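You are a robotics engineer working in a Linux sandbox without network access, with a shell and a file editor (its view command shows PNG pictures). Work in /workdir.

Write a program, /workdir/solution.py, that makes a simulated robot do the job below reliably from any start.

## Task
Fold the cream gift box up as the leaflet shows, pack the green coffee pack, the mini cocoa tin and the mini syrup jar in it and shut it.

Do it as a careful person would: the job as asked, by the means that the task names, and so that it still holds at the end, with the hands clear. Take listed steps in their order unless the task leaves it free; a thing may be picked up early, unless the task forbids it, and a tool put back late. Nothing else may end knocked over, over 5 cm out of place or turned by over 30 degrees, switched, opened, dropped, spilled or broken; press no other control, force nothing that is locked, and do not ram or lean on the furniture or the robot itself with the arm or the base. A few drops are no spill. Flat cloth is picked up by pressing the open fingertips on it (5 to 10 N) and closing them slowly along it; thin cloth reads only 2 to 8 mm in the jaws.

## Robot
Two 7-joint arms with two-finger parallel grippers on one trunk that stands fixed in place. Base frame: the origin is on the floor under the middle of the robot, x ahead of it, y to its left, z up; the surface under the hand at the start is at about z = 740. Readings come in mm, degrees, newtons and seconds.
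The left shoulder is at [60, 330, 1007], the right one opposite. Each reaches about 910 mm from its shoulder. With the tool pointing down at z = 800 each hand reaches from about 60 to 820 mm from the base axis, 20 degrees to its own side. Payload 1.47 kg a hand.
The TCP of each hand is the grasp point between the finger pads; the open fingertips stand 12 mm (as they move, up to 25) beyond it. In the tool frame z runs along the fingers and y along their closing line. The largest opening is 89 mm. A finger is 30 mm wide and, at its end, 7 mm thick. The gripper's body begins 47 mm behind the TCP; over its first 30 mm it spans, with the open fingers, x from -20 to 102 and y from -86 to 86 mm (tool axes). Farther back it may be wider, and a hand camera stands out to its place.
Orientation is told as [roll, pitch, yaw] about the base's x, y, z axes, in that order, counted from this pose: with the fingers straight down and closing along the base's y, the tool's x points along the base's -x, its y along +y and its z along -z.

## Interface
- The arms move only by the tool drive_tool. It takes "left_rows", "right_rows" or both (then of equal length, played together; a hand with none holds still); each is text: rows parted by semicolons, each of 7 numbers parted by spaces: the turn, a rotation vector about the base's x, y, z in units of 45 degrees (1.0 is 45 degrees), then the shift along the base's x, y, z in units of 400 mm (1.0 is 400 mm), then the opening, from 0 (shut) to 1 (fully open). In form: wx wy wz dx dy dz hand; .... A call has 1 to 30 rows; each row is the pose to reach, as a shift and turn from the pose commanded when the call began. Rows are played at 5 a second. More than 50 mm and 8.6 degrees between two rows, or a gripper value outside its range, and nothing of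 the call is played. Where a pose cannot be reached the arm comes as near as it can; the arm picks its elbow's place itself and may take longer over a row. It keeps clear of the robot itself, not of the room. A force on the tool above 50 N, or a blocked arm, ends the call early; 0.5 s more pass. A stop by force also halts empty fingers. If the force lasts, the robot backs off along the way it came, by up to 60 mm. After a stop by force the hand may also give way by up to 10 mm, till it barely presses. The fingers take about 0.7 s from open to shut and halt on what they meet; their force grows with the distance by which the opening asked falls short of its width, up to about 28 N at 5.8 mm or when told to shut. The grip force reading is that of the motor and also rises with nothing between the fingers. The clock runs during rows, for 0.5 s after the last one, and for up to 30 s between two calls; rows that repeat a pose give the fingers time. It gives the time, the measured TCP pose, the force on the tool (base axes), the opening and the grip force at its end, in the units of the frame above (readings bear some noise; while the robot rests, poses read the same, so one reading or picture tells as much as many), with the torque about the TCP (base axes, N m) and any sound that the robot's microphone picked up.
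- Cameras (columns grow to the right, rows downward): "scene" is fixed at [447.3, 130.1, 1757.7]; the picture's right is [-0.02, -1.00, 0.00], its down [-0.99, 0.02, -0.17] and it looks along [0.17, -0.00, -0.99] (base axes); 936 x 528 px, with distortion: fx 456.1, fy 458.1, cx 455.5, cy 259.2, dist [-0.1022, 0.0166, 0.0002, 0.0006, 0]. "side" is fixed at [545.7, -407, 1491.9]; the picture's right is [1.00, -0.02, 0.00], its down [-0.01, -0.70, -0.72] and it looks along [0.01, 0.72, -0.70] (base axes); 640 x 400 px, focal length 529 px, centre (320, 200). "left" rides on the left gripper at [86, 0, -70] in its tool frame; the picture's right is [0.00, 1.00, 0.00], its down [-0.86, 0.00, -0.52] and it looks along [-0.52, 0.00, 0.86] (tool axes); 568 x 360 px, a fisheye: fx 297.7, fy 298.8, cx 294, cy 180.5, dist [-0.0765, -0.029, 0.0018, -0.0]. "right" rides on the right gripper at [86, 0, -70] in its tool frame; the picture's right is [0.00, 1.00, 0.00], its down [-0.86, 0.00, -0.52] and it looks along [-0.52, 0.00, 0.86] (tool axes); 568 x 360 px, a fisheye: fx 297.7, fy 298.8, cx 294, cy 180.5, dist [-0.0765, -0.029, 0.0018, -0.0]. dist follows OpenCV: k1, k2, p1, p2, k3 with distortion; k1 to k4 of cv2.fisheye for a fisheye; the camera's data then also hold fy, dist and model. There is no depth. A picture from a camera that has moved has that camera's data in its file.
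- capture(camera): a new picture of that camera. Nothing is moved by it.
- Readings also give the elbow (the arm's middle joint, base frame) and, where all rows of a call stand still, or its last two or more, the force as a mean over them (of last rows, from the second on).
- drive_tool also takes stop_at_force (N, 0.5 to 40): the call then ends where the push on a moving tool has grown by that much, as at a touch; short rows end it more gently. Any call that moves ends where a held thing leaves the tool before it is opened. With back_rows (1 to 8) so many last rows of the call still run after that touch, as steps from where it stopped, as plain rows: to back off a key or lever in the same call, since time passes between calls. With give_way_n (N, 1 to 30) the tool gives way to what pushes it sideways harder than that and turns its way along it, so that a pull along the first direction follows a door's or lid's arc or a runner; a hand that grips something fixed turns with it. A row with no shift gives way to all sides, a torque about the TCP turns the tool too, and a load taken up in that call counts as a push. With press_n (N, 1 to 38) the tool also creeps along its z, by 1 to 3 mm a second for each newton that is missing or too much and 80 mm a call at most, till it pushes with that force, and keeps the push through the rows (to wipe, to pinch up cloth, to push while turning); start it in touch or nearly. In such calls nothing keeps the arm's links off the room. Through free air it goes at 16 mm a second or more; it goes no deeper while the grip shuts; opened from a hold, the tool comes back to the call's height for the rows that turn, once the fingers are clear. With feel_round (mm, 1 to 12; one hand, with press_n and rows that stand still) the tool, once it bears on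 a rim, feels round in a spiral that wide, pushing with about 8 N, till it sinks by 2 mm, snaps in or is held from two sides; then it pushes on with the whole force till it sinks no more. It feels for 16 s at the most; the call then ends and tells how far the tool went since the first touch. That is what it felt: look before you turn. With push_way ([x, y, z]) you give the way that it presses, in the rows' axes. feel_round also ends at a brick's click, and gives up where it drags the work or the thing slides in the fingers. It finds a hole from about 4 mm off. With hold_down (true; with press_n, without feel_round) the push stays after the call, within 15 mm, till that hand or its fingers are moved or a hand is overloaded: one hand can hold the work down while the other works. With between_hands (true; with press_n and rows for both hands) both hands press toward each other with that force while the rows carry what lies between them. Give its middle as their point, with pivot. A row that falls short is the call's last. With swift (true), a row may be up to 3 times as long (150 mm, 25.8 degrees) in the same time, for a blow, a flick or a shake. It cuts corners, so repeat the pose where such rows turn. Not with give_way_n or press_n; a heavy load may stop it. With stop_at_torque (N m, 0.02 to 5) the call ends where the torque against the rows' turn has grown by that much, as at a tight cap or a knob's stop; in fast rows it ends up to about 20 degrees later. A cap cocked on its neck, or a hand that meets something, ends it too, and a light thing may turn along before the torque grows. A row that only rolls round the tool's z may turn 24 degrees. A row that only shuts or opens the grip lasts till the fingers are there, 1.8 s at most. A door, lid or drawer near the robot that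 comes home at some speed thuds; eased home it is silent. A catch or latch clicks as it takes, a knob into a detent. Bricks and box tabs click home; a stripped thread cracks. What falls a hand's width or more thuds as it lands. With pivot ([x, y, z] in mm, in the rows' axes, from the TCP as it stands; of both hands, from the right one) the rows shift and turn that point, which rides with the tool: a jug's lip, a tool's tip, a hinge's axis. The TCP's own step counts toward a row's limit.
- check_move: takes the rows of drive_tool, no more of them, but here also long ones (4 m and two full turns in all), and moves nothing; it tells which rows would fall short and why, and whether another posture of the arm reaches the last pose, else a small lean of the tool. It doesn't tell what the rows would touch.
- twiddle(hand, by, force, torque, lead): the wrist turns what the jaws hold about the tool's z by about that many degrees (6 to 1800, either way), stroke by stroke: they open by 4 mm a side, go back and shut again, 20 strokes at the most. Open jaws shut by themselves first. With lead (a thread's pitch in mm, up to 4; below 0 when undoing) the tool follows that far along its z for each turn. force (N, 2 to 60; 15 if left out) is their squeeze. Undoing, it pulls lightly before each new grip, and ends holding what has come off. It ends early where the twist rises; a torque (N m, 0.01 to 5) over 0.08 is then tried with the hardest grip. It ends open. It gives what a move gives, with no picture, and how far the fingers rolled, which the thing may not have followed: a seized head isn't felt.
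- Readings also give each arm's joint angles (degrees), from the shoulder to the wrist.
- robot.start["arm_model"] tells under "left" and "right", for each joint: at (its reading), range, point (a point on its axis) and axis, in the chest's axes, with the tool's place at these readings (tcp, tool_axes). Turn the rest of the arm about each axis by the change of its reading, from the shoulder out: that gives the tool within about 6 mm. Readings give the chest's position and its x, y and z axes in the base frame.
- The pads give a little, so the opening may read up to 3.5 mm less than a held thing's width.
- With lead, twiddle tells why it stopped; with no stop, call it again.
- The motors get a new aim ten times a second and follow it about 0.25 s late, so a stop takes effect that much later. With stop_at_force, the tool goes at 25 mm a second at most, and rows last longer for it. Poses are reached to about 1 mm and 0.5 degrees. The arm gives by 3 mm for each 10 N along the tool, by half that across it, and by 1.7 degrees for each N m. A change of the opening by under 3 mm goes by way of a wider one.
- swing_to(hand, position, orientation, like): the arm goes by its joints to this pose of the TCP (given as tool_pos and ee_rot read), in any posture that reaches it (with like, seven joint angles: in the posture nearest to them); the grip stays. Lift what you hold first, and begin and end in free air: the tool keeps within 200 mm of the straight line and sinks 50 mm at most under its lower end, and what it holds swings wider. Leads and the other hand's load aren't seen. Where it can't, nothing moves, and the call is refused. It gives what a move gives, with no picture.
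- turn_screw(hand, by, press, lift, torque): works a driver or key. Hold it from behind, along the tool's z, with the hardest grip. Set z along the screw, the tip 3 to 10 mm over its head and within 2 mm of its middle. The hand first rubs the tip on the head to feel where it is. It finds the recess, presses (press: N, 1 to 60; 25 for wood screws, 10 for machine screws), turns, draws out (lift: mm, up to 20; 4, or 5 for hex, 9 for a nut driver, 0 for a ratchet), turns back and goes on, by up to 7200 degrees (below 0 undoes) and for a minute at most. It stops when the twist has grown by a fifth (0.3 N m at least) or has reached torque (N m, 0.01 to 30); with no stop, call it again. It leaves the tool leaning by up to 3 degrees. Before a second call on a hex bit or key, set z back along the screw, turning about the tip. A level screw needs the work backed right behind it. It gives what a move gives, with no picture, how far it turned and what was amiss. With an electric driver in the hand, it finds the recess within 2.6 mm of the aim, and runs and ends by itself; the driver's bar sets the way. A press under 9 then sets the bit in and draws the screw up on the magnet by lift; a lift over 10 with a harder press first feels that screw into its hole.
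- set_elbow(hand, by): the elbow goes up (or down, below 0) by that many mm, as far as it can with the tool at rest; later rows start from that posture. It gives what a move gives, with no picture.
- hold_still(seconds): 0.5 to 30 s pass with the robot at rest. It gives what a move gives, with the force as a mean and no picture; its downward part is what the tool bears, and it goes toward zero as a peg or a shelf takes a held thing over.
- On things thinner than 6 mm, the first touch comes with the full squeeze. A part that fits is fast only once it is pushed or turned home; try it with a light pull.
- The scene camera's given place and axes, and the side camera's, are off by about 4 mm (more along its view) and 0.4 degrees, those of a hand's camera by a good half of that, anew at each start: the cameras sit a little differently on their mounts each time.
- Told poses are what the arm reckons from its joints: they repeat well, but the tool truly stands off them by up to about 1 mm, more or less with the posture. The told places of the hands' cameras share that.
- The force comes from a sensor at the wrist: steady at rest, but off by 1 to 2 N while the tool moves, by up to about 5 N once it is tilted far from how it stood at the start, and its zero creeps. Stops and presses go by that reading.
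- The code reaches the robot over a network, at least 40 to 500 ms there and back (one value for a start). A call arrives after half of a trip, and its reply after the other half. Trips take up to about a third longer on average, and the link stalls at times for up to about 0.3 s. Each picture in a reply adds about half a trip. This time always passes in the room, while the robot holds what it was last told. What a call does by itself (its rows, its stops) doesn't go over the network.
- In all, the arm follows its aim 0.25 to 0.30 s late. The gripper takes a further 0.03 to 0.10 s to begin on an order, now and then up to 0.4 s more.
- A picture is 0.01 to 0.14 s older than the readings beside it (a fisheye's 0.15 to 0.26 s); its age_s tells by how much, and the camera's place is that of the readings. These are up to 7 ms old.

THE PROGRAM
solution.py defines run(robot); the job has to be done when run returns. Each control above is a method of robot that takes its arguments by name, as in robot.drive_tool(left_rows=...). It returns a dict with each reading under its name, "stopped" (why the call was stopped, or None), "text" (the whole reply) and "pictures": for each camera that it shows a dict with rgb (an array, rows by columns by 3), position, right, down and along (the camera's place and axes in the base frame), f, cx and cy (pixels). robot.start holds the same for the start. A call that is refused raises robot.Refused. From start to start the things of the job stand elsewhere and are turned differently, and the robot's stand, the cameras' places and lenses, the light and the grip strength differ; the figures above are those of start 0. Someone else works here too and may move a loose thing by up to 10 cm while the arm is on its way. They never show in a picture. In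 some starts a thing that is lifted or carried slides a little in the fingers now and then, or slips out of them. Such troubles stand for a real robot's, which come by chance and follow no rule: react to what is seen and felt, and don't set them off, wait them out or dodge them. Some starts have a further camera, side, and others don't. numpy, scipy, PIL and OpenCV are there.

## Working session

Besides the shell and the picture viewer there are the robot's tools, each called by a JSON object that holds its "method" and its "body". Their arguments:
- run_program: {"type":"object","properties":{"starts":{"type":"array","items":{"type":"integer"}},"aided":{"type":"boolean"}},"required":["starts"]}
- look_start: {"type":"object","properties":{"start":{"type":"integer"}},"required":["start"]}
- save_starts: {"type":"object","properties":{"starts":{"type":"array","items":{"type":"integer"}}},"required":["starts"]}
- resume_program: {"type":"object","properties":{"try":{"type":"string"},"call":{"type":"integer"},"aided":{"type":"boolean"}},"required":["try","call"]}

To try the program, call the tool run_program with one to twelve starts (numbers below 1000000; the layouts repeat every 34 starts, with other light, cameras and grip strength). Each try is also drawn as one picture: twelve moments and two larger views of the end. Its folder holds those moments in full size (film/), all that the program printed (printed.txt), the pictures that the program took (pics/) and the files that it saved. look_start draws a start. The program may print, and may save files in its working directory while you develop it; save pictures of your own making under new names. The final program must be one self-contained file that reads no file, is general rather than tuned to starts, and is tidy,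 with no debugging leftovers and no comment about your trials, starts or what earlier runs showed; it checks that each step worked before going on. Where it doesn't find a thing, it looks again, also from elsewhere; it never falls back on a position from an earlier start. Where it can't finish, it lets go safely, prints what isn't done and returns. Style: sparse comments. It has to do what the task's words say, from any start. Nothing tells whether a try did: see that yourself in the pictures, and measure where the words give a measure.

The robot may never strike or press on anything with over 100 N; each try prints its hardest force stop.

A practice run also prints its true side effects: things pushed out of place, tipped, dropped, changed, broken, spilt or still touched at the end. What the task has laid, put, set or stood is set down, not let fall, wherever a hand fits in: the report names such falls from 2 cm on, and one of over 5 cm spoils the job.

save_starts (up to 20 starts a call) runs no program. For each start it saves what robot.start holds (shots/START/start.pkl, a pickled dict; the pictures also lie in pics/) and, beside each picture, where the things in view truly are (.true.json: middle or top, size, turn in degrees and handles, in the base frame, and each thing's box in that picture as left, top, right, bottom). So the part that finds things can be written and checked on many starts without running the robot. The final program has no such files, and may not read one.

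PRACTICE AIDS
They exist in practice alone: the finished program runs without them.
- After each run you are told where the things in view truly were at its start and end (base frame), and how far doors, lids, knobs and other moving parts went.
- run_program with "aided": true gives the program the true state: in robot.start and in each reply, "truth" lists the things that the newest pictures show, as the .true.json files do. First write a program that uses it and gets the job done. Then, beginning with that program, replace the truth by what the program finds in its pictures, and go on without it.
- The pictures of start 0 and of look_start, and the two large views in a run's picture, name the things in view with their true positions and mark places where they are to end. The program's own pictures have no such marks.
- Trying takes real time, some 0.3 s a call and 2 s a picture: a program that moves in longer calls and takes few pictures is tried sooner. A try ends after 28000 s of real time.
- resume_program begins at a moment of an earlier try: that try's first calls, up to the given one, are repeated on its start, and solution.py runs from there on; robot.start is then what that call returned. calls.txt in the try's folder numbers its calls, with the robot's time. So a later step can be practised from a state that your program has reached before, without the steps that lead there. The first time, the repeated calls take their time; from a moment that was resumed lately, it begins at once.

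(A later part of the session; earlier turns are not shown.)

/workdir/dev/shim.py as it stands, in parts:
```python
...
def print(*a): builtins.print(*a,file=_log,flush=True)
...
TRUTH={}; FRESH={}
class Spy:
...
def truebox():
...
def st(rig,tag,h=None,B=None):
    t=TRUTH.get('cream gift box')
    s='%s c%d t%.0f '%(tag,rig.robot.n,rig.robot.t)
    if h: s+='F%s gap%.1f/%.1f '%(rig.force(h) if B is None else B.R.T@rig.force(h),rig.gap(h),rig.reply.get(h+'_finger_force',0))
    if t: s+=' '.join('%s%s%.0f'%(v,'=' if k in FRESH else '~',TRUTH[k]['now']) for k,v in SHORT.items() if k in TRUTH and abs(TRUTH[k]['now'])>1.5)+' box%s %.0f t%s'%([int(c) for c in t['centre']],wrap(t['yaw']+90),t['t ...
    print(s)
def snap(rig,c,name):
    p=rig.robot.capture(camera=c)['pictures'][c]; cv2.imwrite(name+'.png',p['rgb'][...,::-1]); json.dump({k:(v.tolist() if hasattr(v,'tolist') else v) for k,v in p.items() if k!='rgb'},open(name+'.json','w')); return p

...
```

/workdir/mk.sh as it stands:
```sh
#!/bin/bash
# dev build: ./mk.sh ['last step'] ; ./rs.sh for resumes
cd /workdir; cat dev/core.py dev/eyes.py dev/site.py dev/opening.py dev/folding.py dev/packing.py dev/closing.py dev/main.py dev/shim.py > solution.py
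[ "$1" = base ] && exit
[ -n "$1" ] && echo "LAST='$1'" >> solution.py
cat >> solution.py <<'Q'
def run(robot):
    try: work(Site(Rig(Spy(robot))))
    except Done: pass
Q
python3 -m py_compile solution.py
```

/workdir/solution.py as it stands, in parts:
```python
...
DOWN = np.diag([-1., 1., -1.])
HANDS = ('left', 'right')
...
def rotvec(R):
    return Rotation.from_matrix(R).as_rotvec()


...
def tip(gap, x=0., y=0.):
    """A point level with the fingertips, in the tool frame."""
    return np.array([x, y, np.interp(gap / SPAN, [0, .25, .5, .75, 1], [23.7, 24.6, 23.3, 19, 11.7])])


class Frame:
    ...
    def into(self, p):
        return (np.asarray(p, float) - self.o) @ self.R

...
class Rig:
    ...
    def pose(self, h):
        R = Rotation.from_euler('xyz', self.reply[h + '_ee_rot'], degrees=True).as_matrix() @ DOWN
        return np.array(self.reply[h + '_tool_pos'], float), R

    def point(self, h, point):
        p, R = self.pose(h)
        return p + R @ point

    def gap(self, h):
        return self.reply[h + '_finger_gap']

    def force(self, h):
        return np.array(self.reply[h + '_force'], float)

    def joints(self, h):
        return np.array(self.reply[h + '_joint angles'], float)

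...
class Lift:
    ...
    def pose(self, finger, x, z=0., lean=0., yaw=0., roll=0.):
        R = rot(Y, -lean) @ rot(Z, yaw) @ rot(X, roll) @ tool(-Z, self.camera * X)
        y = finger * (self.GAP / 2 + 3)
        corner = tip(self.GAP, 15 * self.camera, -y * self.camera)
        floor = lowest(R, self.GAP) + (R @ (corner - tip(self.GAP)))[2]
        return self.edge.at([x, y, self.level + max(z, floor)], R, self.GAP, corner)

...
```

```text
truly, parts that move: cream gift box right front ear turns from 90 (shut) to 0 (open) degrees: -0 at the start, -0 to 155.6 on the way, 89.4 at the end; cream gift box right outer wall turns from 90 (shut) to 0 (open) degrees: -0 at the start, -0 to 90.5 on the way, 89.4 at the end; cream gift box right wall top turns from 90 (shut) to 0 (open) degrees: -0 at the start, -0 to 92.4 on the way, 89.6 at the end; cream gift box right inner wall turns from 90 (shut) to 0 (open) degrees: 0 at the start, 0 to 109.2 on the way, 89.6 at the end; cream gift box front wall turns from 90 (shut) to 0 (open) degrees: 0 at the start, 0 to 91.4 on the way, 83.5 at the end; cream gift box right back ear turns from 90 (shut) to 0 (open) degrees: 0 at the start, -0.7 to 148.4 on the way, 89.4 at the end; cream gift box back wall turns from 90 (shut) to 0 (open) degrees: -0 at the start, -0 to 140.1 on the way, 91.5 at the end; cream gift box left front ear turns from 90 (shut) to 0 (open) degrees: -0 at the start, -0 to 154.5 on the way, 89.4 at the end
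The box is folded, packed and shut.

start 232: the program ran to its end; ended at 663 s after 394 calls; force stops 0; side effects: none; picture: runs/088_start232/film.png
truly, at the start (base frame, mm): cream gift box middle [604.0, 92.0, 741.0], turned -122.0 degrees; green coffee pack middle [812.0, 324.0, 756.0], turned -80.0 degrees; cream gift box inside top [608.0, 90.0, 743.0], turned -122.0 degrees; mini cocoa tin middle [580.0, 429.0, 758.0], turned -119.0 degrees; mini syrup jar middle [726.0, 374.0, 760.0], turned 131.0 degrees; cream gift box right inner wall middle [511.0, -57.0, 741.0], turned to 0.0 degrees (shut 90.0, open 0.0); cream gift box right wall top middle [526.0, -33.0, 741.0], turned to -0.0 degrees (shut 90.0, open 0.0); cream gift box right outer wall middle [541.0, -9.0, 741.0], turned to -0.0 degrees (shut 90.0, open 0.0); cream gift box right front ear middle [481.0, 37.0, 741.0], turned to -0.0 degrees (shut 90.0, open 0.0); cream gift box right back ear middle [609.0, -43.0, 741.0], turned to 0.0 degrees (shut 90.0, open 0.0); cream gift box right lid wing middle [681.0, -75.0, 741.0], turned to 0.0 degrees (shut 90.0, open 0.0); cream gift box front wall middle [539.0, 133.0, 741.0], turned to 0.0 degrees (shut 90.0, open 0.0); cream gift box back wall middle [670.0, 51.0, 741.0], turned to -0.0 degrees (shut 90.0, open 0.0); cream gift box lid middle [733.0, 11.0, 741.0], turned to -0.0 degrees (shut 90.0, open 0.0)
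truly, at the end (base frame, mm): cream gift box middle [523.0, 10.0, 741.0], turned -89.0 degrees; green coffee pack middle [526.0, -35.0, 759.0], turned -89.0 degrees; cream gift box inside top [527.0, 10.0, 743.0], turned -89.0 degrees; mini cocoa tin middle [545.0, 19.0, 761.0], turned -147.0 degrees; mini syrup jar middle [507.0, 54.0, 763.0], turned 102.0 degrees; cream gift box left wall top middle [521.0, 101.0, 792.0], turned to 90.9 degrees (shut 90.0, open 0.0); cream gift box left front ear middle [490.0, 100.0, 768.0], turned to 89.4 degrees (shut 90.0, open 0.0); cream gift box left outer wall middle [521.0, 104.0, 767.0], turned to 89.4 degrees (shut 90.0, open 0.0); cream gift box left lid wing middle [521.0, 93.0, 774.0], turned to 88.8 degrees (shut 90.0, open 0.0); cream gift box left inner wall middle [521.0, 97.0, 768.0], turned to 88.3 degrees (shut 90.0, open 0.0); cream gift box left back ear middle [550.0, 101.0, 765.0], turned to 89.4 degrees (shut 90.0, open 0.0); cream gift box front wall middle [469.0, 9.0, 767.0], turned to 84.2 degrees (shut 90.0, open 0.0); cream gift box tuck flap middle [474.0, 9.0, 769.0], turned to 89.8 degrees (shut 90.0, open 0.0); cream gift box lid middle [524.0, 10.0, 792.0], turned to 89.2 degrees (shut 90.0, open 0.0); cream gift box right wall top middle [525.0, -80.0, 792.0], turned to 92.9 degrees (shut 90.0, open 0.0); cream gift box right front ear middle [494.0, -80.0, 768.0], turned to 89.4 degrees (shut 90.0, open 0.0)
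truly, parts that move: cream gift box right inner wall turns from 90 (shut) to 0 (open) degrees: 0 at the start, 0 to 104.9 on the way, 86.3 at the end; cream gift box right wall top turns from 90 (shut) to 0 (open) degrees: -0 at the start, -0 to 95.1 on the way, 92.9 at the end; cream gift box right outer wall turns from 90 (shut) to 0 (open) degrees: -0 at the start, -0 to 90.5 on the way, 89.4 at the end; cream gift box right front ear turns from 90 (shut) to 0 (open) degrees: -0 at the start, -0 to 152.1 on the way, 89.4 at the end; cream gift box right back ear turns from 90 (shut) to 0 (open) degrees: 0 at the start, -0.8 to 151.3 on the way, 89.4 at the end; cream gift box right lid wing turns from 90 (shut) to 0 (open) degrees: 0 at the start, -1.3 to 172 on the way, 88.9 at the end; cream gift box front wall turns from 90 (shut) to 0 (open) degrees: 0 at the start, 0 to 91.6 on the way, 84.2 at the end; cream gift box back wall turns from 90 (shut) to 0 (open) degrees: -0 at the start, -0 to 139.6 on the way, 91.5 at the end
The box is folded, packed and shut.

start 233: the program ran to its end; ended at 627 s after 378 calls; force stops 0; side effects: none; picture: runs/088_start233/film.png
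truly, at the start (base frame, mm): cream gift box middle [615.0, 163.0, 741.0], turned -125.0 degrees; green coffee pack middle [698.0, 511.0, 756.0], turned -179.0 degrees; cream gift box inside top [619.0, 160.0, 743.0], turned -125.0 degrees; mini cocoa tin middle [535.0, 524.0, 758.0], turned -42.0 degrees; mini syrup jar middle [640.0, 394.0, 760.0], turned 110.0 degrees; cream gift box right front ear middle [489.0, 115.0, 741.0], turned to -0.0 degrees (shut 90.0, open 0.0); cream gift box right inner wall middle [514.0, 19.0, 741.0], turned to 0.0 degrees (shut 90.0, open 0.0); cream gift box right wall top middle [530.0, 42.0, 741.0], turned to -0.0 degrees (shut 90.0, open 0.0); cream gift box right outer wall middle [547.0, 66.0, 741.0], turned to -0.0 degrees (shut 90.0, open 0.0); cream gift box front wall middle [553.0, 207.0, 741.0], turned to 0.0 degrees (shut 90.0, open 0.0); cream gift box right back ear middle [613.0, 28.0, 741.0], turned to 0.0 degrees (shut 90.0, open 0.0); cream gift box back wall middle [678.0, 118.0, 741.0], turned to -0.0 degrees (shut 90.0, open 0.0); cream gift box right lid wing middle [683.0, -8.0, 741.0], turned to 0.0 degrees (shut 90.0, open 0.0); cream gift box left front ear middle [618.0, 298.0, 741.0], turned to -0.0 degrees (shut 90.0, open 0.0); cream gift box lid middle [740.0, 75.0, 741.0], turned to -0.0 degrees (shut 90.0, open 0.0); cream gift box left outer wall middle [684.0, 260.0, 741.0], turned to -0.0 degrees (shut 90.0, open 0.0)
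truly, at the end (base frame, mm): cream gift box middle [471.0, 62.0, 741.0], turned -90.0 degrees; green coffee pack middle [477.0, 13.0, 759.0], turned 90.0 degrees; cream gift box inside top [475.0, 62.0, 743.0], turned -90.0 degrees; mini cocoa tin middle [496.0, 70.0, 761.0], turned -100.0 degrees; mini syrup jar middle [458.0, 106.0, 763.0], turned 81.0 degrees; cream gift box left wall top middle [470.0, 152.0, 793.0], turned to 88.7 degrees (shut 90.0, open 0.0); cream gift box left front ear middle [438.0, 152.0, 768.0], turned to 89.4 degrees (shut 90.0, open 0.0); cream gift box left outer wall middle [470.0, 156.0, 767.0], turned to 89.4 degrees (shut 90.0, open 0.0); cream gift box left lid wing middle [470.0, 144.0, 773.0], turned to 89.0 degrees (shut 90.0, open 0.0); cream gift box left inner wall middle [470.0, 148.0, 768.0], turned to 90.5 degrees (shut 90.0, open 0.0); cream gift box left back ear middle [499.0, 152.0, 765.0], turned to 89.4 degrees (shut 90.0, open 0.0); cream gift box tuck flap middle [422.0, 62.0, 769.0], turned to 89.7 degrees (shut 90.0, open 0.0); cream gift box lid middle [471.0, 62.0, 792.0], turned to 89.3 degrees (shut 90.0, open 0.0); cream gift box front wall middle [417.0, 62.0, 767.0], turned to 83.6 degrees (shut 90.0, open 0.0); cream gift box back wall middle [522.0, 62.0, 767.0], turned to 91.5 degrees (shut 90.0, open 0.0); cream gift box right wall top middle [472.0, -28.0, 793.0], turned to 90.3 degrees (shut 90.0, open 0.0)
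truly, parts that move: cream gift box right front ear turns from 90 (shut) to 0 (open) degrees: -0 at the start, -0 to 150.5 on the way, 89.4 at the end; cream gift box right inner wall turns from 90 (shut) to 0 (open) degrees: 0 at the start, 0 to 109.4 on the way, 88.9 at the end; cream gift box right wall top turns from 90 (shut) to 0 (open) degrees: -0 at the start, -0 to 92.9 on the way, 90.3 at the end; cream gift box right outer wall turns from 90 (shut) to 0 (open) degrees: -0 at the start, -0.6 to 90.5 on the way, 89.4 at the end; cream gift box front wall turns from 90 (shut) to 0 (open) degrees: 0 at the start, 0 to 91.5 on the way, 83.6 at the end; cream gift box right back ear turns from 90 (shut) to 0 (open) degrees: 0 at the start, -0.8 to 150.5 on the way, 89.4 at the end; cream gift box back wall turns from 90 (shut) to 0 (open) degrees: -0 at the start, -0 to 139.5 on the way, 91.5 at the end; cream gift box right lid wing turns from 90 (shut) to 0 (open) degrees: 0 at the start, -1.3 to 172 on the way, 89.1 at the end
The box is folded, packed and shut.

start 252: the program ran to its end; ended at 681 s after 416 calls; force stops 0; side effects: none; picture: runs/088_start252/film.png
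truly, at the start (base frame, mm): cream gift box middle [550.0, 213.0, 741.0], turned -123.0 degrees; green coffee pack middle [682.0, 420.0, 756.0], turned -156.0 degrees; cream gift box inside top [554.0, 211.0, 743.0], turned -123.0 degrees; mini cocoa tin middle [493.0, 412.0, 758.0], turned -156.0 degrees; mini syrup jar middle [499.0, 493.0, 760.0], turned 125.0 degrees; cream gift box right wall top middle [470.0, 90.0, 741.0], turned to -0.0 degrees (shut 90.0, open 0.0); cream gift box right inner wall middle [454.0, 66.0, 741.0], turned to 0.0 degrees (shut 90.0, open 0.0); cream gift box right outer wall middle [485.0, 114.0, 741.0], turned to -0.0 degrees (shut 90.0, open 0.0); cream gift box right front ear middle [426.0, 161.0, 741.0], turned to -0.0 degrees (shut 90.0, open 0.0); cream gift box right back ear middle [553.0, 78.0, 741.0], turned to 0.0 degrees (shut 90.0, open 0.0); cream gift box right lid wing middle [624.0, 46.0, 741.0], turned to 0.0 degrees (shut 90.0, open 0.0); cream gift box front wall middle [486.0, 255.0, 741.0], turned to 0.0 degrees (shut 90.0, open 0.0); cream gift box back wall middle [615.0, 171.0, 741.0], turned to -0.0 degrees (shut 90.0, open 0.0); cream gift box lid middle [678.0, 130.0, 741.0], turned to -0.0 degrees (shut 90.0, open 0.0); cream gift box left front ear middle [548.0, 349.0, 741.0], turned to -0.0 degrees (shut 90.0, open 0.0); cream gift box left outer wall middle [615.0, 313.0, 741.0], turned to -0.0 degrees (shut 90.0, open 0.0)
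truly, at the end (base frame, mm): cream gift box middle [471.0, 61.0, 741.0], turned -90.0 degrees; green coffee pack middle [474.0, 12.0, 759.0], turned 90.0 degrees; cream gift box inside top [475.0, 61.0, 743.0], turned -90.0 degrees; mini cocoa tin middle [493.0, 69.0, 761.0], turned 170.0 degrees; mini syrup jar middle [455.0, 104.0, 763.0], turned 96.0 degrees; cream gift box left wall top middle [471.0, 152.0, 793.0], turned to 89.8 degrees (shut 90.0, open 0.0); cream gift box left front ear middle [439.0, 151.0, 768.0], turned to 89.4 degrees (shut 90.0, open 0.0); cream gift box left lid wing middle [470.0, 144.0, 774.0], turned to 88.8 degrees (shut 90.0, open 0.0); cream gift box left outer wall middle [471.0, 155.0, 767.0], turned to 89.4 degrees (shut 90.0, open 0.0); cream gift box left inner wall middle [471.0, 148.0, 768.0], turned to 89.4 degrees (shut 90.0, open 0.0); cream gift box left back ear middle [499.0, 152.0, 765.0], turned to 89.4 degrees (shut 90.0, open 0.0); cream gift box tuck flap middle [422.0, 61.0, 770.0], turned to 90.0 degrees (shut 90.0, open 0.0); cream gift box lid middle [472.0, 61.0, 792.0], turned to 88.9 degrees (shut 90.0, open 0.0); cream gift box front wall middle [417.0, 61.0, 767.0], turned to 83.9 degrees (shut 90.0, open 0.0); cream gift box back wall middle [522.0, 62.0, 767.0], turned to 91.5 degrees (shut 90.0, open 0.0); cream gift box right wall top middle [472.0, -29.0, 792.0], turned to 91.5 degrees (shut 90.0, open 0.0)
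truly, parts that move: cream gift box right wall top turns from 90 (shut) to 0 (open) degrees: -0 at the start, -0 to 94 on the way, 91.5 at the end; cream gift box right inner wall turns from 90 (shut) to 0 (open) degrees: 0 at the start, 0 to 100.6 on the way, 87.7 at the end; cream gift box right outer wall turns from 90 (shut) to 0 (open) degrees: -0 at the start, -0 to 90.5 on the way, 89.4 at the end; cream gift box right front ear turns from 90 (shut) to 0 (open) degrees: -0 at the start, -0 to 151 on the way, 89.4 at the end; cream gift box right back ear turns from 90 (shut) to 0 (open) degrees: 0 at the start, -0.7 to 149.6 on the way, 89.4 at the end; cream gift box right lid wing turns from 90 (shut) to 0 (open) degrees: 0 at the start, -1.3 to 172 on the way, 88.6 at the end; cream gift box front wall turns from 90 (shut) to 0 (open) degrees: 0 at the start, 0 to 91.6 on the way, 83.9 at the end; cream gift box back wall turns from 90 (shut) to 0 (open) degrees: -0 at the start, -0 to 139.8 on the way, 91.5 at the end
Trouble in the step "raise the front wall": a move was stopped: stopped in row 2 (right hand): the arm was blocked; the commanded pose is now the measured one
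The box is folded, packed and shut.

start 239: the program ran to its end; ended at 658 s after 407 calls; force stops 0; side effects: none; picture: runs/088_start239/film.png
truly, at the start (base frame, mm): cream gift box middle [570.0, 143.0, 741.0], turned -116.0 degrees; green coffee pack middle [759.0, 431.0, 756.0], turned 97.0 degrees; cream gift box inside top [574.0, 141.0, 743.0], turned -116.0 degrees; mini cocoa tin middle [601.0, 444.0, 758.0], turned -62.0 degrees; mini syrup jar middle [676.0, 416.0, 760.0], turned 114.0 degrees; cream gift box right inner wall middle [494.0, -16.0, 741.0], turned to 0.0 degrees (shut 90.0, open 0.0); cream gift box right wall top middle [506.0, 10.0, 741.0], turned to -0.0 degrees (shut 90.0, open 0.0); cream gift box right outer wall middle [519.0, 36.0, 741.0], turned to -0.0 degrees (shut 90.0, open 0.0); cream gift box right back ear middle [590.0, 9.0, 741.0], turned to 0.0 degrees (shut 90.0, open 0.0); cream gift box right front ear middle [454.0, 74.0, 741.0], turned to -0.0 degrees (shut 90.0, open 0.0); cream gift box right lid wing middle [665.0, -14.0, 741.0], turned to 0.0 degrees (shut 90.0, open 0.0); cream gift box back wall middle [640.0, 110.0, 741.0], turned to -0.0 degrees (shut 90.0, open 0.0); cream gift box front wall middle [501.0, 176.0, 741.0], turned to 0.0 degrees (shut 90.0, open 0.0); cream gift box lid middle [708.0, 77.0, 741.0], turned to -0.0 degrees (shut 90.0, open 0.0); cream gift box tuck flap middle [772.0, 46.0, 741.0], turned to -0.0 degrees (shut 90.0, open 0.0); cream gift box left front ear middle [550.0, 277.0, 741.0], turned to -0.0 degrees (shut 90.0, open 0.0)
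truly, at the end (base frame, mm): cream gift box middle [474.0, 12.0, 741.0], turned -90.0 degrees; green coffee pack middle [480.0, -35.0, 759.0], turned 90.0 degrees; cream gift box inside top [478.0, 12.0, 743.0], turned -90.0 degrees; mini cocoa tin middle [499.0, 20.0, 761.0], turned -92.0 degrees; mini syrup jar middle [460.0, 56.0, 763.0], turned 84.0 degrees; cream gift box left wall top middle [474.0, 102.0, 793.0], turned to 88.3 degrees (shut 90.0, open 0.0); cream gift box left front ear middle [442.0, 102.0, 768.0], turned to 89.4 degrees (shut 90.0, open 0.0); cream gift box left outer wall middle [474.0, 106.0, 767.0], turned to 89.4 degrees (shut 90.0, open 0.0); cream gift box left lid wing middle [473.0, 94.0, 774.0], turned to 89.0 degrees (shut 90.0, open 0.0); cream gift box left inner wall middle [474.0, 99.0, 768.0], turned to 90.9 degrees (shut 90.0, open 0.0); cream gift box left back ear middle [502.0, 102.0, 765.0], turned to 89.4 degrees (shut 90.0, open 0.0); cream gift box tuck flap middle [425.0, 12.0, 770.0], turned to 90.2 degrees (shut 90.0, open 0.0); cream gift box lid middle [475.0, 12.0, 792.0], turned to 88.6 degrees (shut 90.0, open 0.0); cream gift box front wall middle [420.0, 12.0, 767.0], turned to 83.5 degrees (shut 90.0, open 0.0); cream gift box right wall top middle [475.0, -78.0, 793.0], turned to 89.7 degrees (shut 90.0, open 0.0); cream gift box right front ear middle [443.0, -78.0, 768.0], turned to 89.4 degrees (shut 90.0, open 0.0)
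truly, parts that move: cream gift box right inner wall turns from 90 (shut) to 0 (open) degrees: 0 at the start, 0 to 109.6 on the way, 89.5 at the end; cream gift box right wall top turns from 90 (shut) to 0 (open) degrees: -0 at the start, -0 to 92.4 on the way, 89.7 at the end; cream gift box right outer wall turns from 90 (shut) to 0 (open) degrees: -0 at the start, -0 to 90.5 on the way, 89.4 at the end; cream gift box right back ear turns from 90 (shut) to 0 (open) degrees: 0 at the start, -0.7 to 150.7 on the way, 89.4 at the end; cream gift box right front ear turns from 90 (shut) to 0 (open) degrees: -0 at the start, -0 to 149.6 on the way, 89.4 at the end; cream gift box right lid wing turns from 90 (shut) to 0 (open) degrees: 0 at the start, -1.3 to 172 on the way, 89 at the end; cream gift box back wall turns from 90 (shut) to 0 (open) degrees: -0 at the start, -0 to 140 on the way, 91.5 at the end; cream gift box front wall turns from 90 (shut) to 0 (open) degrees: 0 at the start, 0 to 92.8 on the way, 83.5 at the end
The box is folded, packed and shut.
```

```bash
cd /workdir; sed -n 150,233p runs/088_start224/calls.txt | tr '\n' ';'; ls runs/088_start224/pics | grep png | tr '\n' ' '
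```

```text
150 277.6 s drive_tool;151 279.1 s drive_tool;152 279.3 s capture;153 279.6 s capture;154 285.0 s drive_tool;155 288.7 s drive_tool;156 292.6 s drive_tool;157 295.7 s drive_tool;158 296.8 s drive_tool;159 298.0 s drive_tool;160 299.1 s drive_tool;161 300.2 s drive_tool;162 301.7 s drive_tool;163 303.4 s drive_tool;164 304.7 s drive_tool;165 305.6 s drive_tool;166 306.5 s drive_tool;167 307.4 s drive_tool;168 308.8 s drive_tool;169 310.1 s drive_tool;170 311.2 s drive_tool;171 312.9 s drive_tool;172 315.5 s drive_tool;173 320.2 s drive_tool;174 321.9 s drive_tool;175 323.0 s drive_tool;176 324.3 s drive_tool;177 326.3 s drive_tool;178 331.9 s swing_to;179 333.3 s drive_tool;180 335.1 s drive_tool;181 340.3 s swing_to;182 341.4 s drive_tool;183 341.6 s capture;184 341.9 s capture;185 343.8 s drive_tool;186 349.8 s swing_to;187 351.6 s drive_tool;188 351.8 s capture;189 352.1 s capture;190 352.4 s capture;191 354.1 s drive_tool;192 359.6 s swing_to;193 361.3 s drive_tool;194 361.5 s capture;195 361.7 s capture;196 362.0 s capture;197 366.8 s drive_tool;198 367.0 s capture;199 371.0 s drive_tool;200 371.2 s capture;201 371.4 s capture;202 373.4 s drive_tool;203 379.0 s swing_to;204 380.5 s drive_tool;205 380.6 s capture;206 380.9 s capture;207 381.2 s capture;208 383.1 s drive_tool;209 388.3 s swing_to;210 389.2 s drive_tool;211 389.4 s capture;212 389.7 s capture;213 389.9 s capture;214 394.7 s drive_tool;215 394.9 s capture;216 398.9 s drive_tool;217 399.1 s capture;218 399.3 s capture;219 401.3 s drive_tool;220 406.8 s swing_to;221 408.3 s drive_tool;222 408.5 s capture;223 408.8 s capture;224 409.0 s capture;225 410.9 s drive_tool;226 416.1 s swing_to;227 417.1 s drive_tool;228 417.2 s capture;229 417.5 s capture;230 417.7 s capture;231 422.4 s drive_tool;232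 422.6 s capture;233 426.7 s drive_tool;000_left.png 000_right.png 000_scene.png 000_side.png 005_scene.png 010_left.png 013_left.png 022_scene.png 023_left.png 033_scene.png 034_left.png 061_scene.png 062_left.png 063_scene.png 064_left.png 065_scene.png 066_left.png 067_scene.png 068_left.png 069_scene.png 074_scene.png 075_left.png 083_left.png 084_scene.png 085_left.png 111_scene.png 112_left.png 113_scene.png 114_left.png 131_scene.png 132_left.png 140_scene.png 141_left.png 157_scene.png 158_left.png 159_scene.png 160_left.png 174_scene.png 175_left.png 178_scene.png 179_left.png 212_scene.png 213_left.png 217_left.png 218_scene.png 219_left.png 223_left.png 224_scene.png 225_left.png 227_left.png 229_scene.png 230_left.png 234_left.png 235_scene.png 236_left.png 240_left.png 241_scene.png 242_left.png 244_left.png 246_scene.png 247_left.png 251_left.png 252_scene.png 253_left.png 257_left.png 258_scene.png 259_left.png 261_left.png 
```

View /workdir/runs/088_start224/film.png

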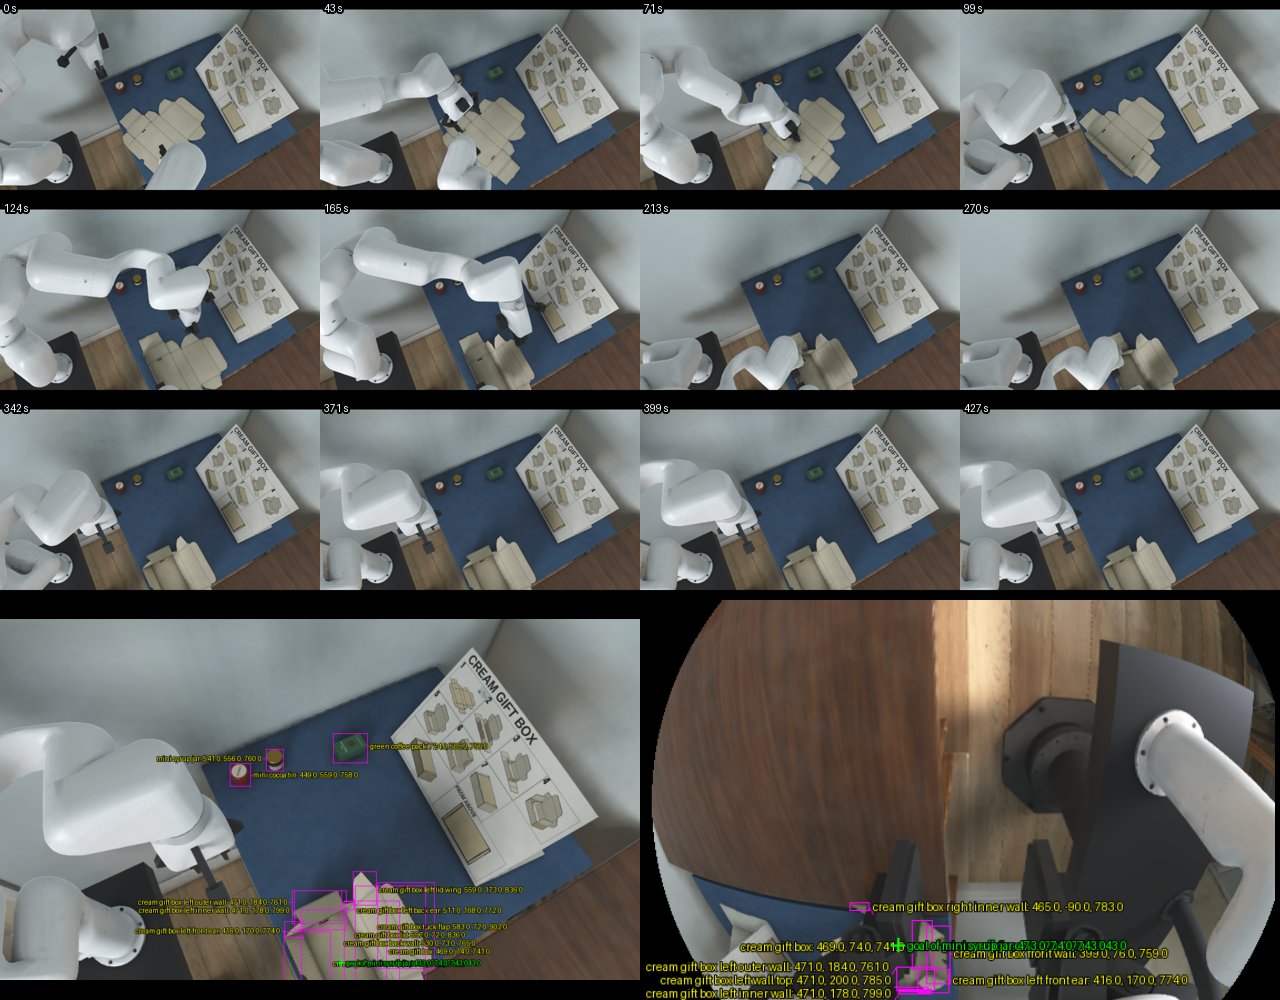

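```bash
cd /workdir; ./mk.sh base; cat >> solution.py <<'Q'
def run(robot):
    spy=Spy(robot); rig=Rig(spy)
    for c in ('scene','left','right'): snap(rig,c,'s_'+c)
    for k,t in TRUTH.items(): print(k,t['centre'],t.get('now'),t.get('yaw'),t.get('tilt'))
    B=truebox(); print('box',B.o,B.yaw)
    for h in HANDS:
        p,R=rig.pose(h); print(h,B.into(rig.point(h,tip(rig.gap(h)))),rig.gap(h),rig.force(h),rig.joints(h),B.R.T@R)
Q
cat rs.sh; cat lg.sh; cat mon.sh
```

```text
#!/bin/bash
# ./rs.sh RUNDIR CALL ['last step' | -]   ('-': body of test(site,rig) from stdin)
cd /workdir; ./mk.sh base
echo "STATE='$(base64 -w0 runs/$1/state_$2.pkl)'" >> solution.py
if [ "$3" = - ]; then cat > tmp/run.txt; cat tmp/run.txt >> solution.py; cat >> solution.py <<'Q'
def run(robot):
    site,_=load_state(robot,STATE); test(site,site.rig)
Q
else [ -n "$3" ] && echo "LAST='$3'" >> solution.py
cat >> solution.py <<'Q'
def run(robot):
    global FIRST
    site,FIRST=load_state(robot,STATE)
    try: work(site)
    except Done: pass
Q
fi; python3 -m py_compile solution.py
#!/bin/bash
# ./lg.sh RUNDIR : trimmed log
sed 's/ F[=~].*box/ box/; s/ t0$//' runs/$1/log.txt | grep -v '^   swing' | cut -c1-${2:-170}
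#!/bin/bash
# ./mon.sh RUNDIR name... : montage of pics/NAME.png into tmp/a.png
cd /workdir/runs/$1; shift; python3 - "$@" <<'P'
import cv2,sys,numpy as np,os
ims=[]
for n in sys.argv[1:]:
    f=[k for k in (n+'.png','pics/'+n+'.png','film/'+n+'.png') if os.path.exists(k)]
    if not f: continue
    i=cv2.imread(f[0])
    if i.shape[0]==360: i=i[::-1,::-1]
    if i.shape[0]==528: i=i[100:400,230:710]
    i=cv2.resize(i,(512,320)).copy(); cv2.putText(i,n,(5,20),0,.7,(0,255,255),2); ims.append(i)
c=2 if len(ims)<=4 else 3
while len(ims)%c: ims.append(ims[0]*0)
cv2.imwrite('/workdir/tmp/a.png',np.vstack([np.hstack(ims[k:k+c]) for k in range(0,len(ims),c)]))
P
```

{"method": "resume_program", "body": {"try": "088_start224", "call": 172, "aided": true}}

```text
start 224: the program crashed; ended at 316 s after 3 calls; force stops 0; side effects: gift right front ear is still touched; gift right back ear is still touched; gift right side is still touched; picture: runs/089_start224/film.png
truly, at the start (base frame, mm): cream gift box middle [489.0, 233.0, 741.0], turned -70.0 degrees; green coffee pack middle [724.0, 505.0, 756.0], turned -91.0 degrees; cream gift box inside top [493.0, 234.0, 743.0], turned -70.0 degrees; mini cocoa tin middle [449.0, 559.0, 758.0], turned -128.0 degrees; mini syrup jar middle [541.0, 556.0, 760.0], turned -9.0 degrees; cream gift box right front ear middle [457.0, 101.0, 741.0], turned to -0.0 degrees (shut 90.0, open 0.0); cream gift box right wall top middle [540.0, 94.0, 741.0], turned to -0.0 degrees (shut 90.0, open 0.0); cream gift box right outer wall middle [530.0, 121.0, 741.0], turned to -0.0 degrees (shut 90.0, open 0.0); cream gift box right inner wall middle [550.0, 68.0, 741.0], turned to 0.0 degrees (shut 90.0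, open 0.0); cream gift box front wall middle [417.0, 206.0, 741.0], turned to 0.0 degrees (shut 90.0, open 0.0); cream gift box right back ear middle [599.0, 153.0, 741.0], turned to 0.0 degrees (shut 90.0, open 0.0); cream gift box left inner wall middle [429.0, 398.0, 741.0], turned to 0.0 degrees (shut 90.0, open 0.0); cream gift box left wall top middle [439.0, 372.0, 741.0], turned to -0.0 degrees (shut 90.0, open 0.0); cream gift box back wall middle [562.0, 259.0, 741.0], turned to -0.0 degrees (shut 90.0, open 0.0); cream gift box left outer wall middle [449.0, 344.0, 741.0], turned to -0.0 degrees (shut 90.0, open 0.0); cream gift box right lid wing middle [668.0, 191.0, 741.0], turned to 0.0 degrees (shut 90.0, open 0.0)
truly, at the end (base frame, mm): cream gift box middle [468.0, 81.0, 742.0], turned -91.0 degrees; green coffee pack middle [724.0, 505.0, 756.0], turned -91.0 degrees; cream gift box inside top [472.0, 81.0, 743.0], turned -91.0 degrees; mini cocoa tin middle [449.0, 559.0, 758.0], turned -128.0 degrees; mini syrup jar middle [541.0, 556.0, 760.0], turned -9.0 degrees; cream gift box right front ear middle [438.0, -9.0, 765.0], turned to 89.4 degrees (shut 90.0, open 0.0); cream gift box right outer wall middle [466.0, -33.0, 756.0], turned to 34.3 degrees (shut 90.0, open 0.0); cream gift box right back ear middle [499.0, -9.0, 768.0], turned to 89.5 degrees (shut 90.0, open 0.0); cream gift box left wall top middle [469.0, 207.0, 785.0], turned to 36.7 degrees (shut 90.0, open 0.0); cream gift box right wall top middle [466.0, -57.0, 772.0], turned to 1.3 degrees (shut 90.0, open 0.0); cream gift box left outer wall middle [469.0, 191.0, 762.0], turned to 51.0 degrees (shut 90.0, open 0.0); cream gift box left inner wall middle [469.0, 185.0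, 799.0], turned to 65.5 degrees (shut 90.0, open 0.0); cream gift box right inner wall middle [466.0, -80.0, 789.0], turned to 1.3 degrees (shut 90.0, open 0.0); cream gift box left front ear middle [440.0, 172.0, 765.0], turned to 87.6 degrees (shut 90.0, open 0.0); cream gift box left back ear middle [502.0, 175.0, 769.0], turned to 80.0 degrees (shut 90.0, open 0.0); cream gift box right lid wing middle [532.0, -20.0, 842.0], turned to 0.1 degrees (shut 90.0, open 0.0)
truly, parts that move: cream gift box right front ear turns from 90 (shut) to 0 (open) degrees: -0 at the start, -0 to 154.4 on the way, 89.4 at the end; cream gift box right wall top turns from 90 (shut) to 0 (open) degrees: -0 at the start, -0 to 7.3 on the way, 1.3 at the end; cream gift box right outer wall turns from 90 (shut) to 0 (open) degrees: -0 at the start, -0 to 83.9 on the way, 34.3 at the end; cream gift box right inner wall turns from 90 (shut) to 0 (open) degrees: 0 at the start, 0 to 6.3 on the way, 1.3 at the end; cream gift box front wall turns from 90 (shut) to 0 (open) degrees: 0 at the start, 0 to 91.7 on the way, 91.7 at the end; cream gift box right back ear turns from 90 (shut) to 0 (open) degrees: 0 at the start, -0.7 to 149.1 on the way, 89.5 at the end; cream gift box left inner wall turns from 90 (shut) to 0 (open) degrees: 0 at the start, 0 to 113.6 on the way, 65.5 at the end; cream gift box left wall top turns from 90 (shut) to 0 (open) degrees: -0 at the start, -0 to 67.7 on the way, 36.7 at the end
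Traceback (most recent call last):
  File "solution.py", line 1911, in run
    for k,t in TRUTH.items(): print(k,t['centre'],t.get('now'),t.get('yaw'),t.get('tilt'))
                                      ~^^^^^^^^^^
KeyError: 'centre'
```

{"method": "resume_program", "body": {"try": "088_start224", "call": 173, "aided": true}}

```text
start 224: the program crashed; ended at 321 s after 3 calls; force stops 1, the hardest at 53 N; side effects: gift right front ear is still touched; gift right back ear is still touched; gift right side is still touched; gift left roll is still touched; gift left inner is still touched; picture: runs/090_start224/film.png
truly, at the start (base frame, mm): cream gift box middle [489.0, 233.0, 741.0], turned -70.0 degrees; green coffee pack middle [724.0, 505.0, 756.0], turned -91.0 degrees; cream gift box inside top [493.0, 234.0, 743.0], turned -70.0 degrees; mini cocoa tin middle [449.0, 559.0, 758.0], turned -128.0 degrees; mini syrup jar middle [541.0, 556.0, 760.0], turned -9.0 degrees; cream gift box right front ear middle [457.0, 101.0, 741.0], turned to -0.0 degrees (shut 90.0, open 0.0); cream gift box right wall top middle [540.0, 94.0, 741.0], turned to -0.0 degrees (shut 90.0, open 0.0); cream gift box right outer wall middle [530.0, 121.0, 741.0], turned to -0.0 degrees (shut 90.0, open 0.0); cream gift box right inner wall middle [550.0, 68.0, 741.0], turned to 0.0 degrees (shut 90.0, open 0.0); cream gift box front wall middle [417.0, 206.0, 741.0], turned to 0.0 degrees (shut 90.0, open 0.0); cream gift box right back ear middle [599.0, 153.0, 741.0], turned to 0.0 degrees (shut 90.0, open 0.0); cream gift box left inner wall middle [429.0, 398.0, 741.0], turned to 0.0 degrees (shut 90.0, open 0.0); cream gift box left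 wall top middle [439.0, 372.0, 741.0], turned to -0.0 degrees (shut 90.0, open 0.0); cream gift box back wall middle [562.0, 259.0, 741.0], turned to -0.0 degrees (shut 90.0, open 0.0); cream gift box left outer wall middle [449.0, 344.0, 741.0], turned to -0.0 degrees (shut 90.0, open 0.0); cream gift box right lid wing middle [668.0, 191.0, 741.0], turned to 0.0 degrees (shut 90.0, open 0.0)
truly, at the end (base frame, mm): cream gift box middle [472.0, 78.0, 742.0], turned -92.0 degrees; green coffee pack middle [724.0, 505.0, 756.0], turned -91.0 degrees; cream gift box inside top [476.0, 78.0, 743.0], turned -92.0 degrees; mini cocoa tin middle [449.0, 559.0, 758.0], turned -128.0 degrees; mini syrup jar middle [541.0, 556.0, 760.0], turned -9.0 degrees; cream gift box right front ear middle [440.0, -11.0, 765.0], turned to 90.5 degrees (shut 90.0, open 0.0); cream gift box left wall top middle [476.0, 180.0, 794.0], turned to 46.2 degrees (shut 90.0, open 0.0); cream gift box right outer wall middle [467.0, -38.0, 754.0], turned to 30.2 degrees (shut 90.0, open 0.0); cream gift box left inner wall middle [475.0, 154.0, 791.0], turned to 69.9 degrees (shut 90.0, open 0.0); cream gift box right back ear middle [500.0, -13.0, 768.0], turned to 90.9 degrees (shut 90.0, open 0.0); cream gift box right wall top middle [466.0, -63.0, 769.0], turned to 1.3 degrees (shut 90.0, open 0.0); cream gift box left outer wall middle [476.0, 177.0, 767.0], turned to 77.1 degrees (shut 90.0, open 0.0); cream gift box left front ear middle [447.0, 169.0, 765.0], turned to 88.9 degrees (shut 90.0, open 0.0); cream gift box left back ear middle [507.0, 167.0, 768.0], turned to 87.0 degrees (shut 90.0, open 0.0); cream gift box right inner wall middle [465.0, -86.0, 784.0], turned to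 1.3 degrees (shut 90.0, open 0.0); cream gift box left lid wing middle [538.0, 176.0, 843.0], turned to 0.7 degrees (shut 90.0, open 0.0)
truly, parts that move: cream gift box right front ear turns from 90 (shut) to 0 (open) degrees: -0 at the start, -0 to 90.5 on the way, 90.5 at the end; cream gift box right wall top turns from 90 (shut) to 0 (open) degrees: -0 at the start, -0 to 1.3 on the way, 1.3 at the end; cream gift box right outer wall turns from 90 (shut) to 0 (open) degrees: -0 at the start, -0 to 34.3 on the way, 30.2 at the end; cream gift box right inner wall turns from 90 (shut) to 0 (open) degrees: 0 at the start, 0 to 1.3 on the way, 1.3 at the end; cream gift box front wall turns from 90 (shut) to 0 (open) degrees: 0 at the start, 0 to 0 on the way, 0 at the end; cream gift box right back ear turns from 90 (shut) to 0 (open) degrees: 0 at the start, 0 to 90.9 on the way, 90.9 at the end; cream gift box left inner wall turns from 90 (shut) to 0 (open) degrees: 0 at the start, 0 to 70 on the way, 69.9 at the end; cream gift box left wall top turns from 90 (shut) to 0 (open) degrees: -0 at the start, -0 to 46.2 on the way, 46.2 at the end
Traceback (most recent call last):
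  File "solution.py", line 1911, in run
    for k,t in TRUTH.items(): print(k,t['centre'],t.get('now'),t.get('yaw'),t.get('tilt'))
                                      ~^^^^^^^^^^
KeyError: 'centre'
```

```bash
cd /workdir; ./mk.sh base; cat >> solution.py <<'Q'
def run(robot):
    spy=Spy(robot); rig=Rig(spy)
    for c in ('scene','left','right'): snap(rig,c,'s_'+c)
    st(rig,'now')
    B=truebox(); print('box',B.o,B.yaw)
    for h in HANDS:
        p,R=rig.pose(h); print(h,B.into(rig.point(h,tip(rig.gap(h)))),rig.gap(h),rig.force(h),rig.joints(h),np.degrees(rotvec(B.R.T@R@DOWN.T)))
Q
cp solution.py tmp/probe.py
```

```text
(no output)
```

{"method": "resume_program", "body": {"try": "088_start224", "call": 156, "aided": true}}

```text
start 224: the program ran to its end; ended at 294 s after 3 calls; force stops 0; side effects: gift right front ear is still touched; gift right back ear is still touched; gift left inner is still touched; picture: runs/091_start224/film.png
truly, at the start (base frame, mm): cream gift box middle [489.0, 233.0, 741.0], turned -70.0 degrees; green coffee pack middle [724.0, 505.0, 756.0], turned -91.0 degrees; cream gift box inside top [493.0, 234.0, 743.0], turned -70.0 degrees; mini cocoa tin middle [449.0, 559.0, 758.0], turned -128.0 degrees; mini syrup jar middle [541.0, 556.0, 760.0], turned -9.0 degrees; cream gift box right front ear middle [457.0, 101.0, 741.0], turned to -0.0 degrees (shut 90.0, open 0.0); cream gift box right wall top middle [540.0, 94.0, 741.0], turned to -0.0 degrees (shut 90.0, open 0.0); cream gift box right outer wall middle [530.0, 121.0, 741.0], turned to -0.0 degrees (shut 90.0, open 0.0); cream gift box right inner wall middle [550.0, 68.0, 741.0], turned to 0.0 degrees (shut 90.0, open 0.0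); cream gift box front wall middle [417.0, 206.0, 741.0], turned to 0.0 degrees (shut 90.0, open 0.0); cream gift box right back ear middle [599.0, 153.0, 741.0], turned to 0.0 degrees (shut 90.0, open 0.0); cream gift box left inner wall middle [429.0, 398.0, 741.0], turned to 0.0 degrees (shut 90.0, open 0.0); cream gift box left wall top middle [439.0, 372.0, 741.0], turned to -0.0 degrees (shut 90.0, open 0.0); cream gift box back wall middle [562.0, 259.0, 741.0], turned to -0.0 degrees (shut 90.0, open 0.0); cream gift box left outer wall middle [449.0, 344.0, 741.0], turned to -0.0 degrees (shut 90.0, open 0.0); cream gift box right lid wing middle [668.0, 191.0, 741.0], turned to 0.0 degrees (shut 90.0, open 0.0)
truly, at the end (base frame, mm): cream gift box middle [467.0, 81.0, 741.0], turned -90.0 degrees; green coffee pack middle [724.0, 505.0, 756.0], turned -91.0 degrees; cream gift box inside top [471.0, 81.0, 743.0], turned -90.0 degrees; mini cocoa tin middle [449.0, 559.0, 758.0], turned -128.0 degrees; mini syrup jar middle [541.0, 556.0, 760.0], turned -9.0 degrees; cream gift box left inner wall middle [467.0, 156.0, 773.0], turned to 85.1 degrees (shut 90.0, open 0.0); cream gift box left wall top middle [467.0, 171.0, 794.0], turned to 67.4 degrees (shut 90.0, open 0.0); cream gift box left outer wall middle [467.0, 174.0, 767.0], turned to 89.9 degrees (shut 90.0, open 0.0); cream gift box left front ear middle [438.0, 171.0, 765.0], turned to 89.5 degrees (shut 90.0, open 0.0); cream gift box right front ear middle [438.0, -9.0, 765.0], turned to 89.9 degrees (shut 90.0, open 0.0); cream gift box right outer wall middle [467.0, -33.0, 757.0], turned to 36.6 degrees (shut 90.0, open 0.0); cream gift box right back ear middle [500.0, -9.0, 769.0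], turned to 89.8 degrees (shut 90.0, open 0.0); cream gift box left back ear middle [500.0, 171.0, 769.0], turned to 89.5 degrees (shut 90.0, open 0.0); cream gift box right wall top middle [467.0, -56.0, 774.0], turned to 1.3 degrees (shut 90.0, open 0.0); cream gift box right inner wall middle [467.0, -78.0, 792.0], turned to 1.3 degrees (shut 90.0, open 0.0); cream gift box front wall middle [416.0, 81.0, 767.0], turned to 91.2 degrees (shut 90.0, open 0.0)
truly, parts that move: cream gift box right front ear turns from 90 (shut) to 0 (open) degrees: -0 at the start, -0 to 154.4 on the way, 89.9 at the end; cream gift box right wall top turns from 90 (shut) to 0 (open) degrees: -0 at the start, -0 to 7.3 on the way, 1.3 at the end; cream gift box right outer wall turns from 90 (shut) to 0 (open) degrees: -0 at the start, -0 to 83.9 on the way, 36.6 at the end; cream gift box right inner wall turns from 90 (shut) to 0 (open) degrees: 0 at the start, 0 to 6.3 on the way, 1.3 at the end; cream gift box front wall turns from 90 (shut) to 0 (open) degrees: 0 at the start, 0 to 91.3 on the way, 91.2 at the end; cream gift box right back ear turns from 90 (shut) to 0 (open) degrees: 0 at the start, -0.7 to 149.1 on the way, 89.8 at the end; cream gift box left inner wall turns from 90 (shut) to 0 (open) degrees: 0 at the start, 0 to 85.1 on the way, 85.1 at the end; cream gift box left wall top turns from 90 (shut) to 0 (open) degrees: -0 at the start, -0 to 67.7 on the way, 67.4 at the end
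```

{"method": "resume_program", "body": {"try": "088_start224", "call": 158, "aided": true}}

```text
start 224: the program ran to its end; ended at 298 s after 3 calls; force stops 0; side effects: gift right front ear is still touched; gift right back ear is still touched; gift right side is still touched; gift left side is still touched; gift left inner is still touched; picture: runs/092_start224/film.png
truly, at the start (base frame, mm): cream gift box middle [489.0, 233.0, 741.0], turned -70.0 degrees; green coffee pack middle [724.0, 505.0, 756.0], turned -91.0 degrees; cream gift box inside top [493.0, 234.0, 743.0], turned -70.0 degrees; mini cocoa tin middle [449.0, 559.0, 758.0], turned -128.0 degrees; mini syrup jar middle [541.0, 556.0, 760.0], turned -9.0 degrees; cream gift box right front ear middle [457.0, 101.0, 741.0], turned to -0.0 degrees (shut 90.0, open 0.0); cream gift box right wall top middle [540.0, 94.0, 741.0], turned to -0.0 degrees (shut 90.0, open 0.0); cream gift box right outer wall middle [530.0, 121.0, 741.0], turned to -0.0 degrees (shut 90.0, open 0.0); cream gift box right inner wall middle [550.0, 68.0, 741.0], turned to 0.0 degrees (shut 90.0, open 0.0); cream gift box front wall middle [417.0, 206.0, 741.0], turned to 0.0 degrees (shut 90.0, open 0.0); cream gift box right back ear middle [599.0, 153.0, 741.0], turned to 0.0 degrees (shut 90.0, open 0.0); cream gift box left inner wall middle [429.0, 398.0, 741.0], turned to 0.0 degrees (shut 90.0, open 0.0); cream gift box left wall top middle [439.0, 372.0, 741.0], turned to -0.0 degrees (shut 90.0, open 0.0); cream gift box back wall middle [562.0, 259.0, 741.0], turned to -0.0 degrees (shut 90.0, open 0.0); cream gift box left outer wall middle [449.0, 344.0, 741.0],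 turned to -0.0 degrees (shut 90.0, open 0.0); cream gift box right lid wing middle [668.0, 191.0, 741.0], turned to 0.0 degrees (shut 90.0, open 0.0)
truly, at the end (base frame, mm): cream gift box middle [467.0, 81.0, 742.0], turned -90.0 degrees; green coffee pack middle [724.0, 505.0, 756.0], turned -91.0 degrees; cream gift box inside top [471.0, 81.0, 743.0], turned -90.0 degrees; mini cocoa tin middle [449.0, 559.0, 758.0], turned -128.0 degrees; mini syrup jar middle [541.0, 556.0, 760.0], turned -9.0 degrees; cream gift box left inner wall middle [468.0, 168.0, 771.0], turned to 113.6 degrees (shut 90.0, open 0.0); cream gift box left wall top middle [468.0, 171.0, 795.0], turned to 66.3 degrees (shut 90.0, open 0.0); cream gift box left outer wall middle [468.0, 174.0, 768.0], turned to 90.2 degrees (shut 90.0, open 0.0); cream gift box left front ear middle [439.0, 171.0, 766.0], turned to 89.6 degrees (shut 90.0, open 0.0); cream gift box right front ear middle [438.0, -9.0, 765.0], turned to 89.6 degrees (shut 90.0, open 0.0); cream gift box right outer wall middle [466.0, -33.0, 757.0], turned to 36.6 degrees (shut 90.0, open 0.0); cream gift box right back ear middle [500.0, -9.0, 769.0], turned to 89.6 degrees (shut 90.0, open 0.0); cream gift box left back ear middle [501.0, 171.0, 769.0], turned to 89.7 degrees (shut 90.0, open 0.0); cream gift box right wall top middle [466.0, -56.0, 774.0], turned to 1.3 degrees (shut 90.0, open 0.0); cream gift box right inner wall middle [466.0, -78.0, 792.0], turned to 1.3 degrees (shut 90.0, open 0.0); cream gift box left lid wing middle [535.0, 180.0, 843.0], turned to 0.7 degrees (shut 90.0, open 0.0)
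truly, parts that move: cream gift box right front ear turns from 90 (shut) to 0 (open) degrees: -0 at the start, -0 to 89.9 on the way, 89.6 at the end; cream gift box right wall top turns from 90 (shut) to 0 (open) degrees: -0 at the start, -0 to 1.3 on the way, 1.3 at the end; cream gift box right outer wall turns from 90 (shut) to 0 (open) degrees: -0 at the start, -0 to 36.6 on the way, 36.6 at the end; cream gift box right inner wall turns from 90 (shut) to 0 (open) degrees: 0 at the start, 0 to 1.3 on the way, 1.3 at the end; cream gift box front wall turns from 90 (shut) to 0 (open) degrees: 0 at the start, 0 to 91.2 on the way, 91.2 at the end; cream gift box right back ear turns from 90 (shut) to 0 (open) degrees: 0 at the start, 0 to 89.7 on the way, 89.6 at the end; cream gift box left inner wall turns from 90 (shut) to 0 (open) degrees: 0 at the start, 0 to 113.6 on the way, 113.6 at the end; cream gift box left wall top turns from 90 (shut) to 0 (open) degrees: -0 at the start, -0 to 67.7 on the way, 66.3 at the end
```

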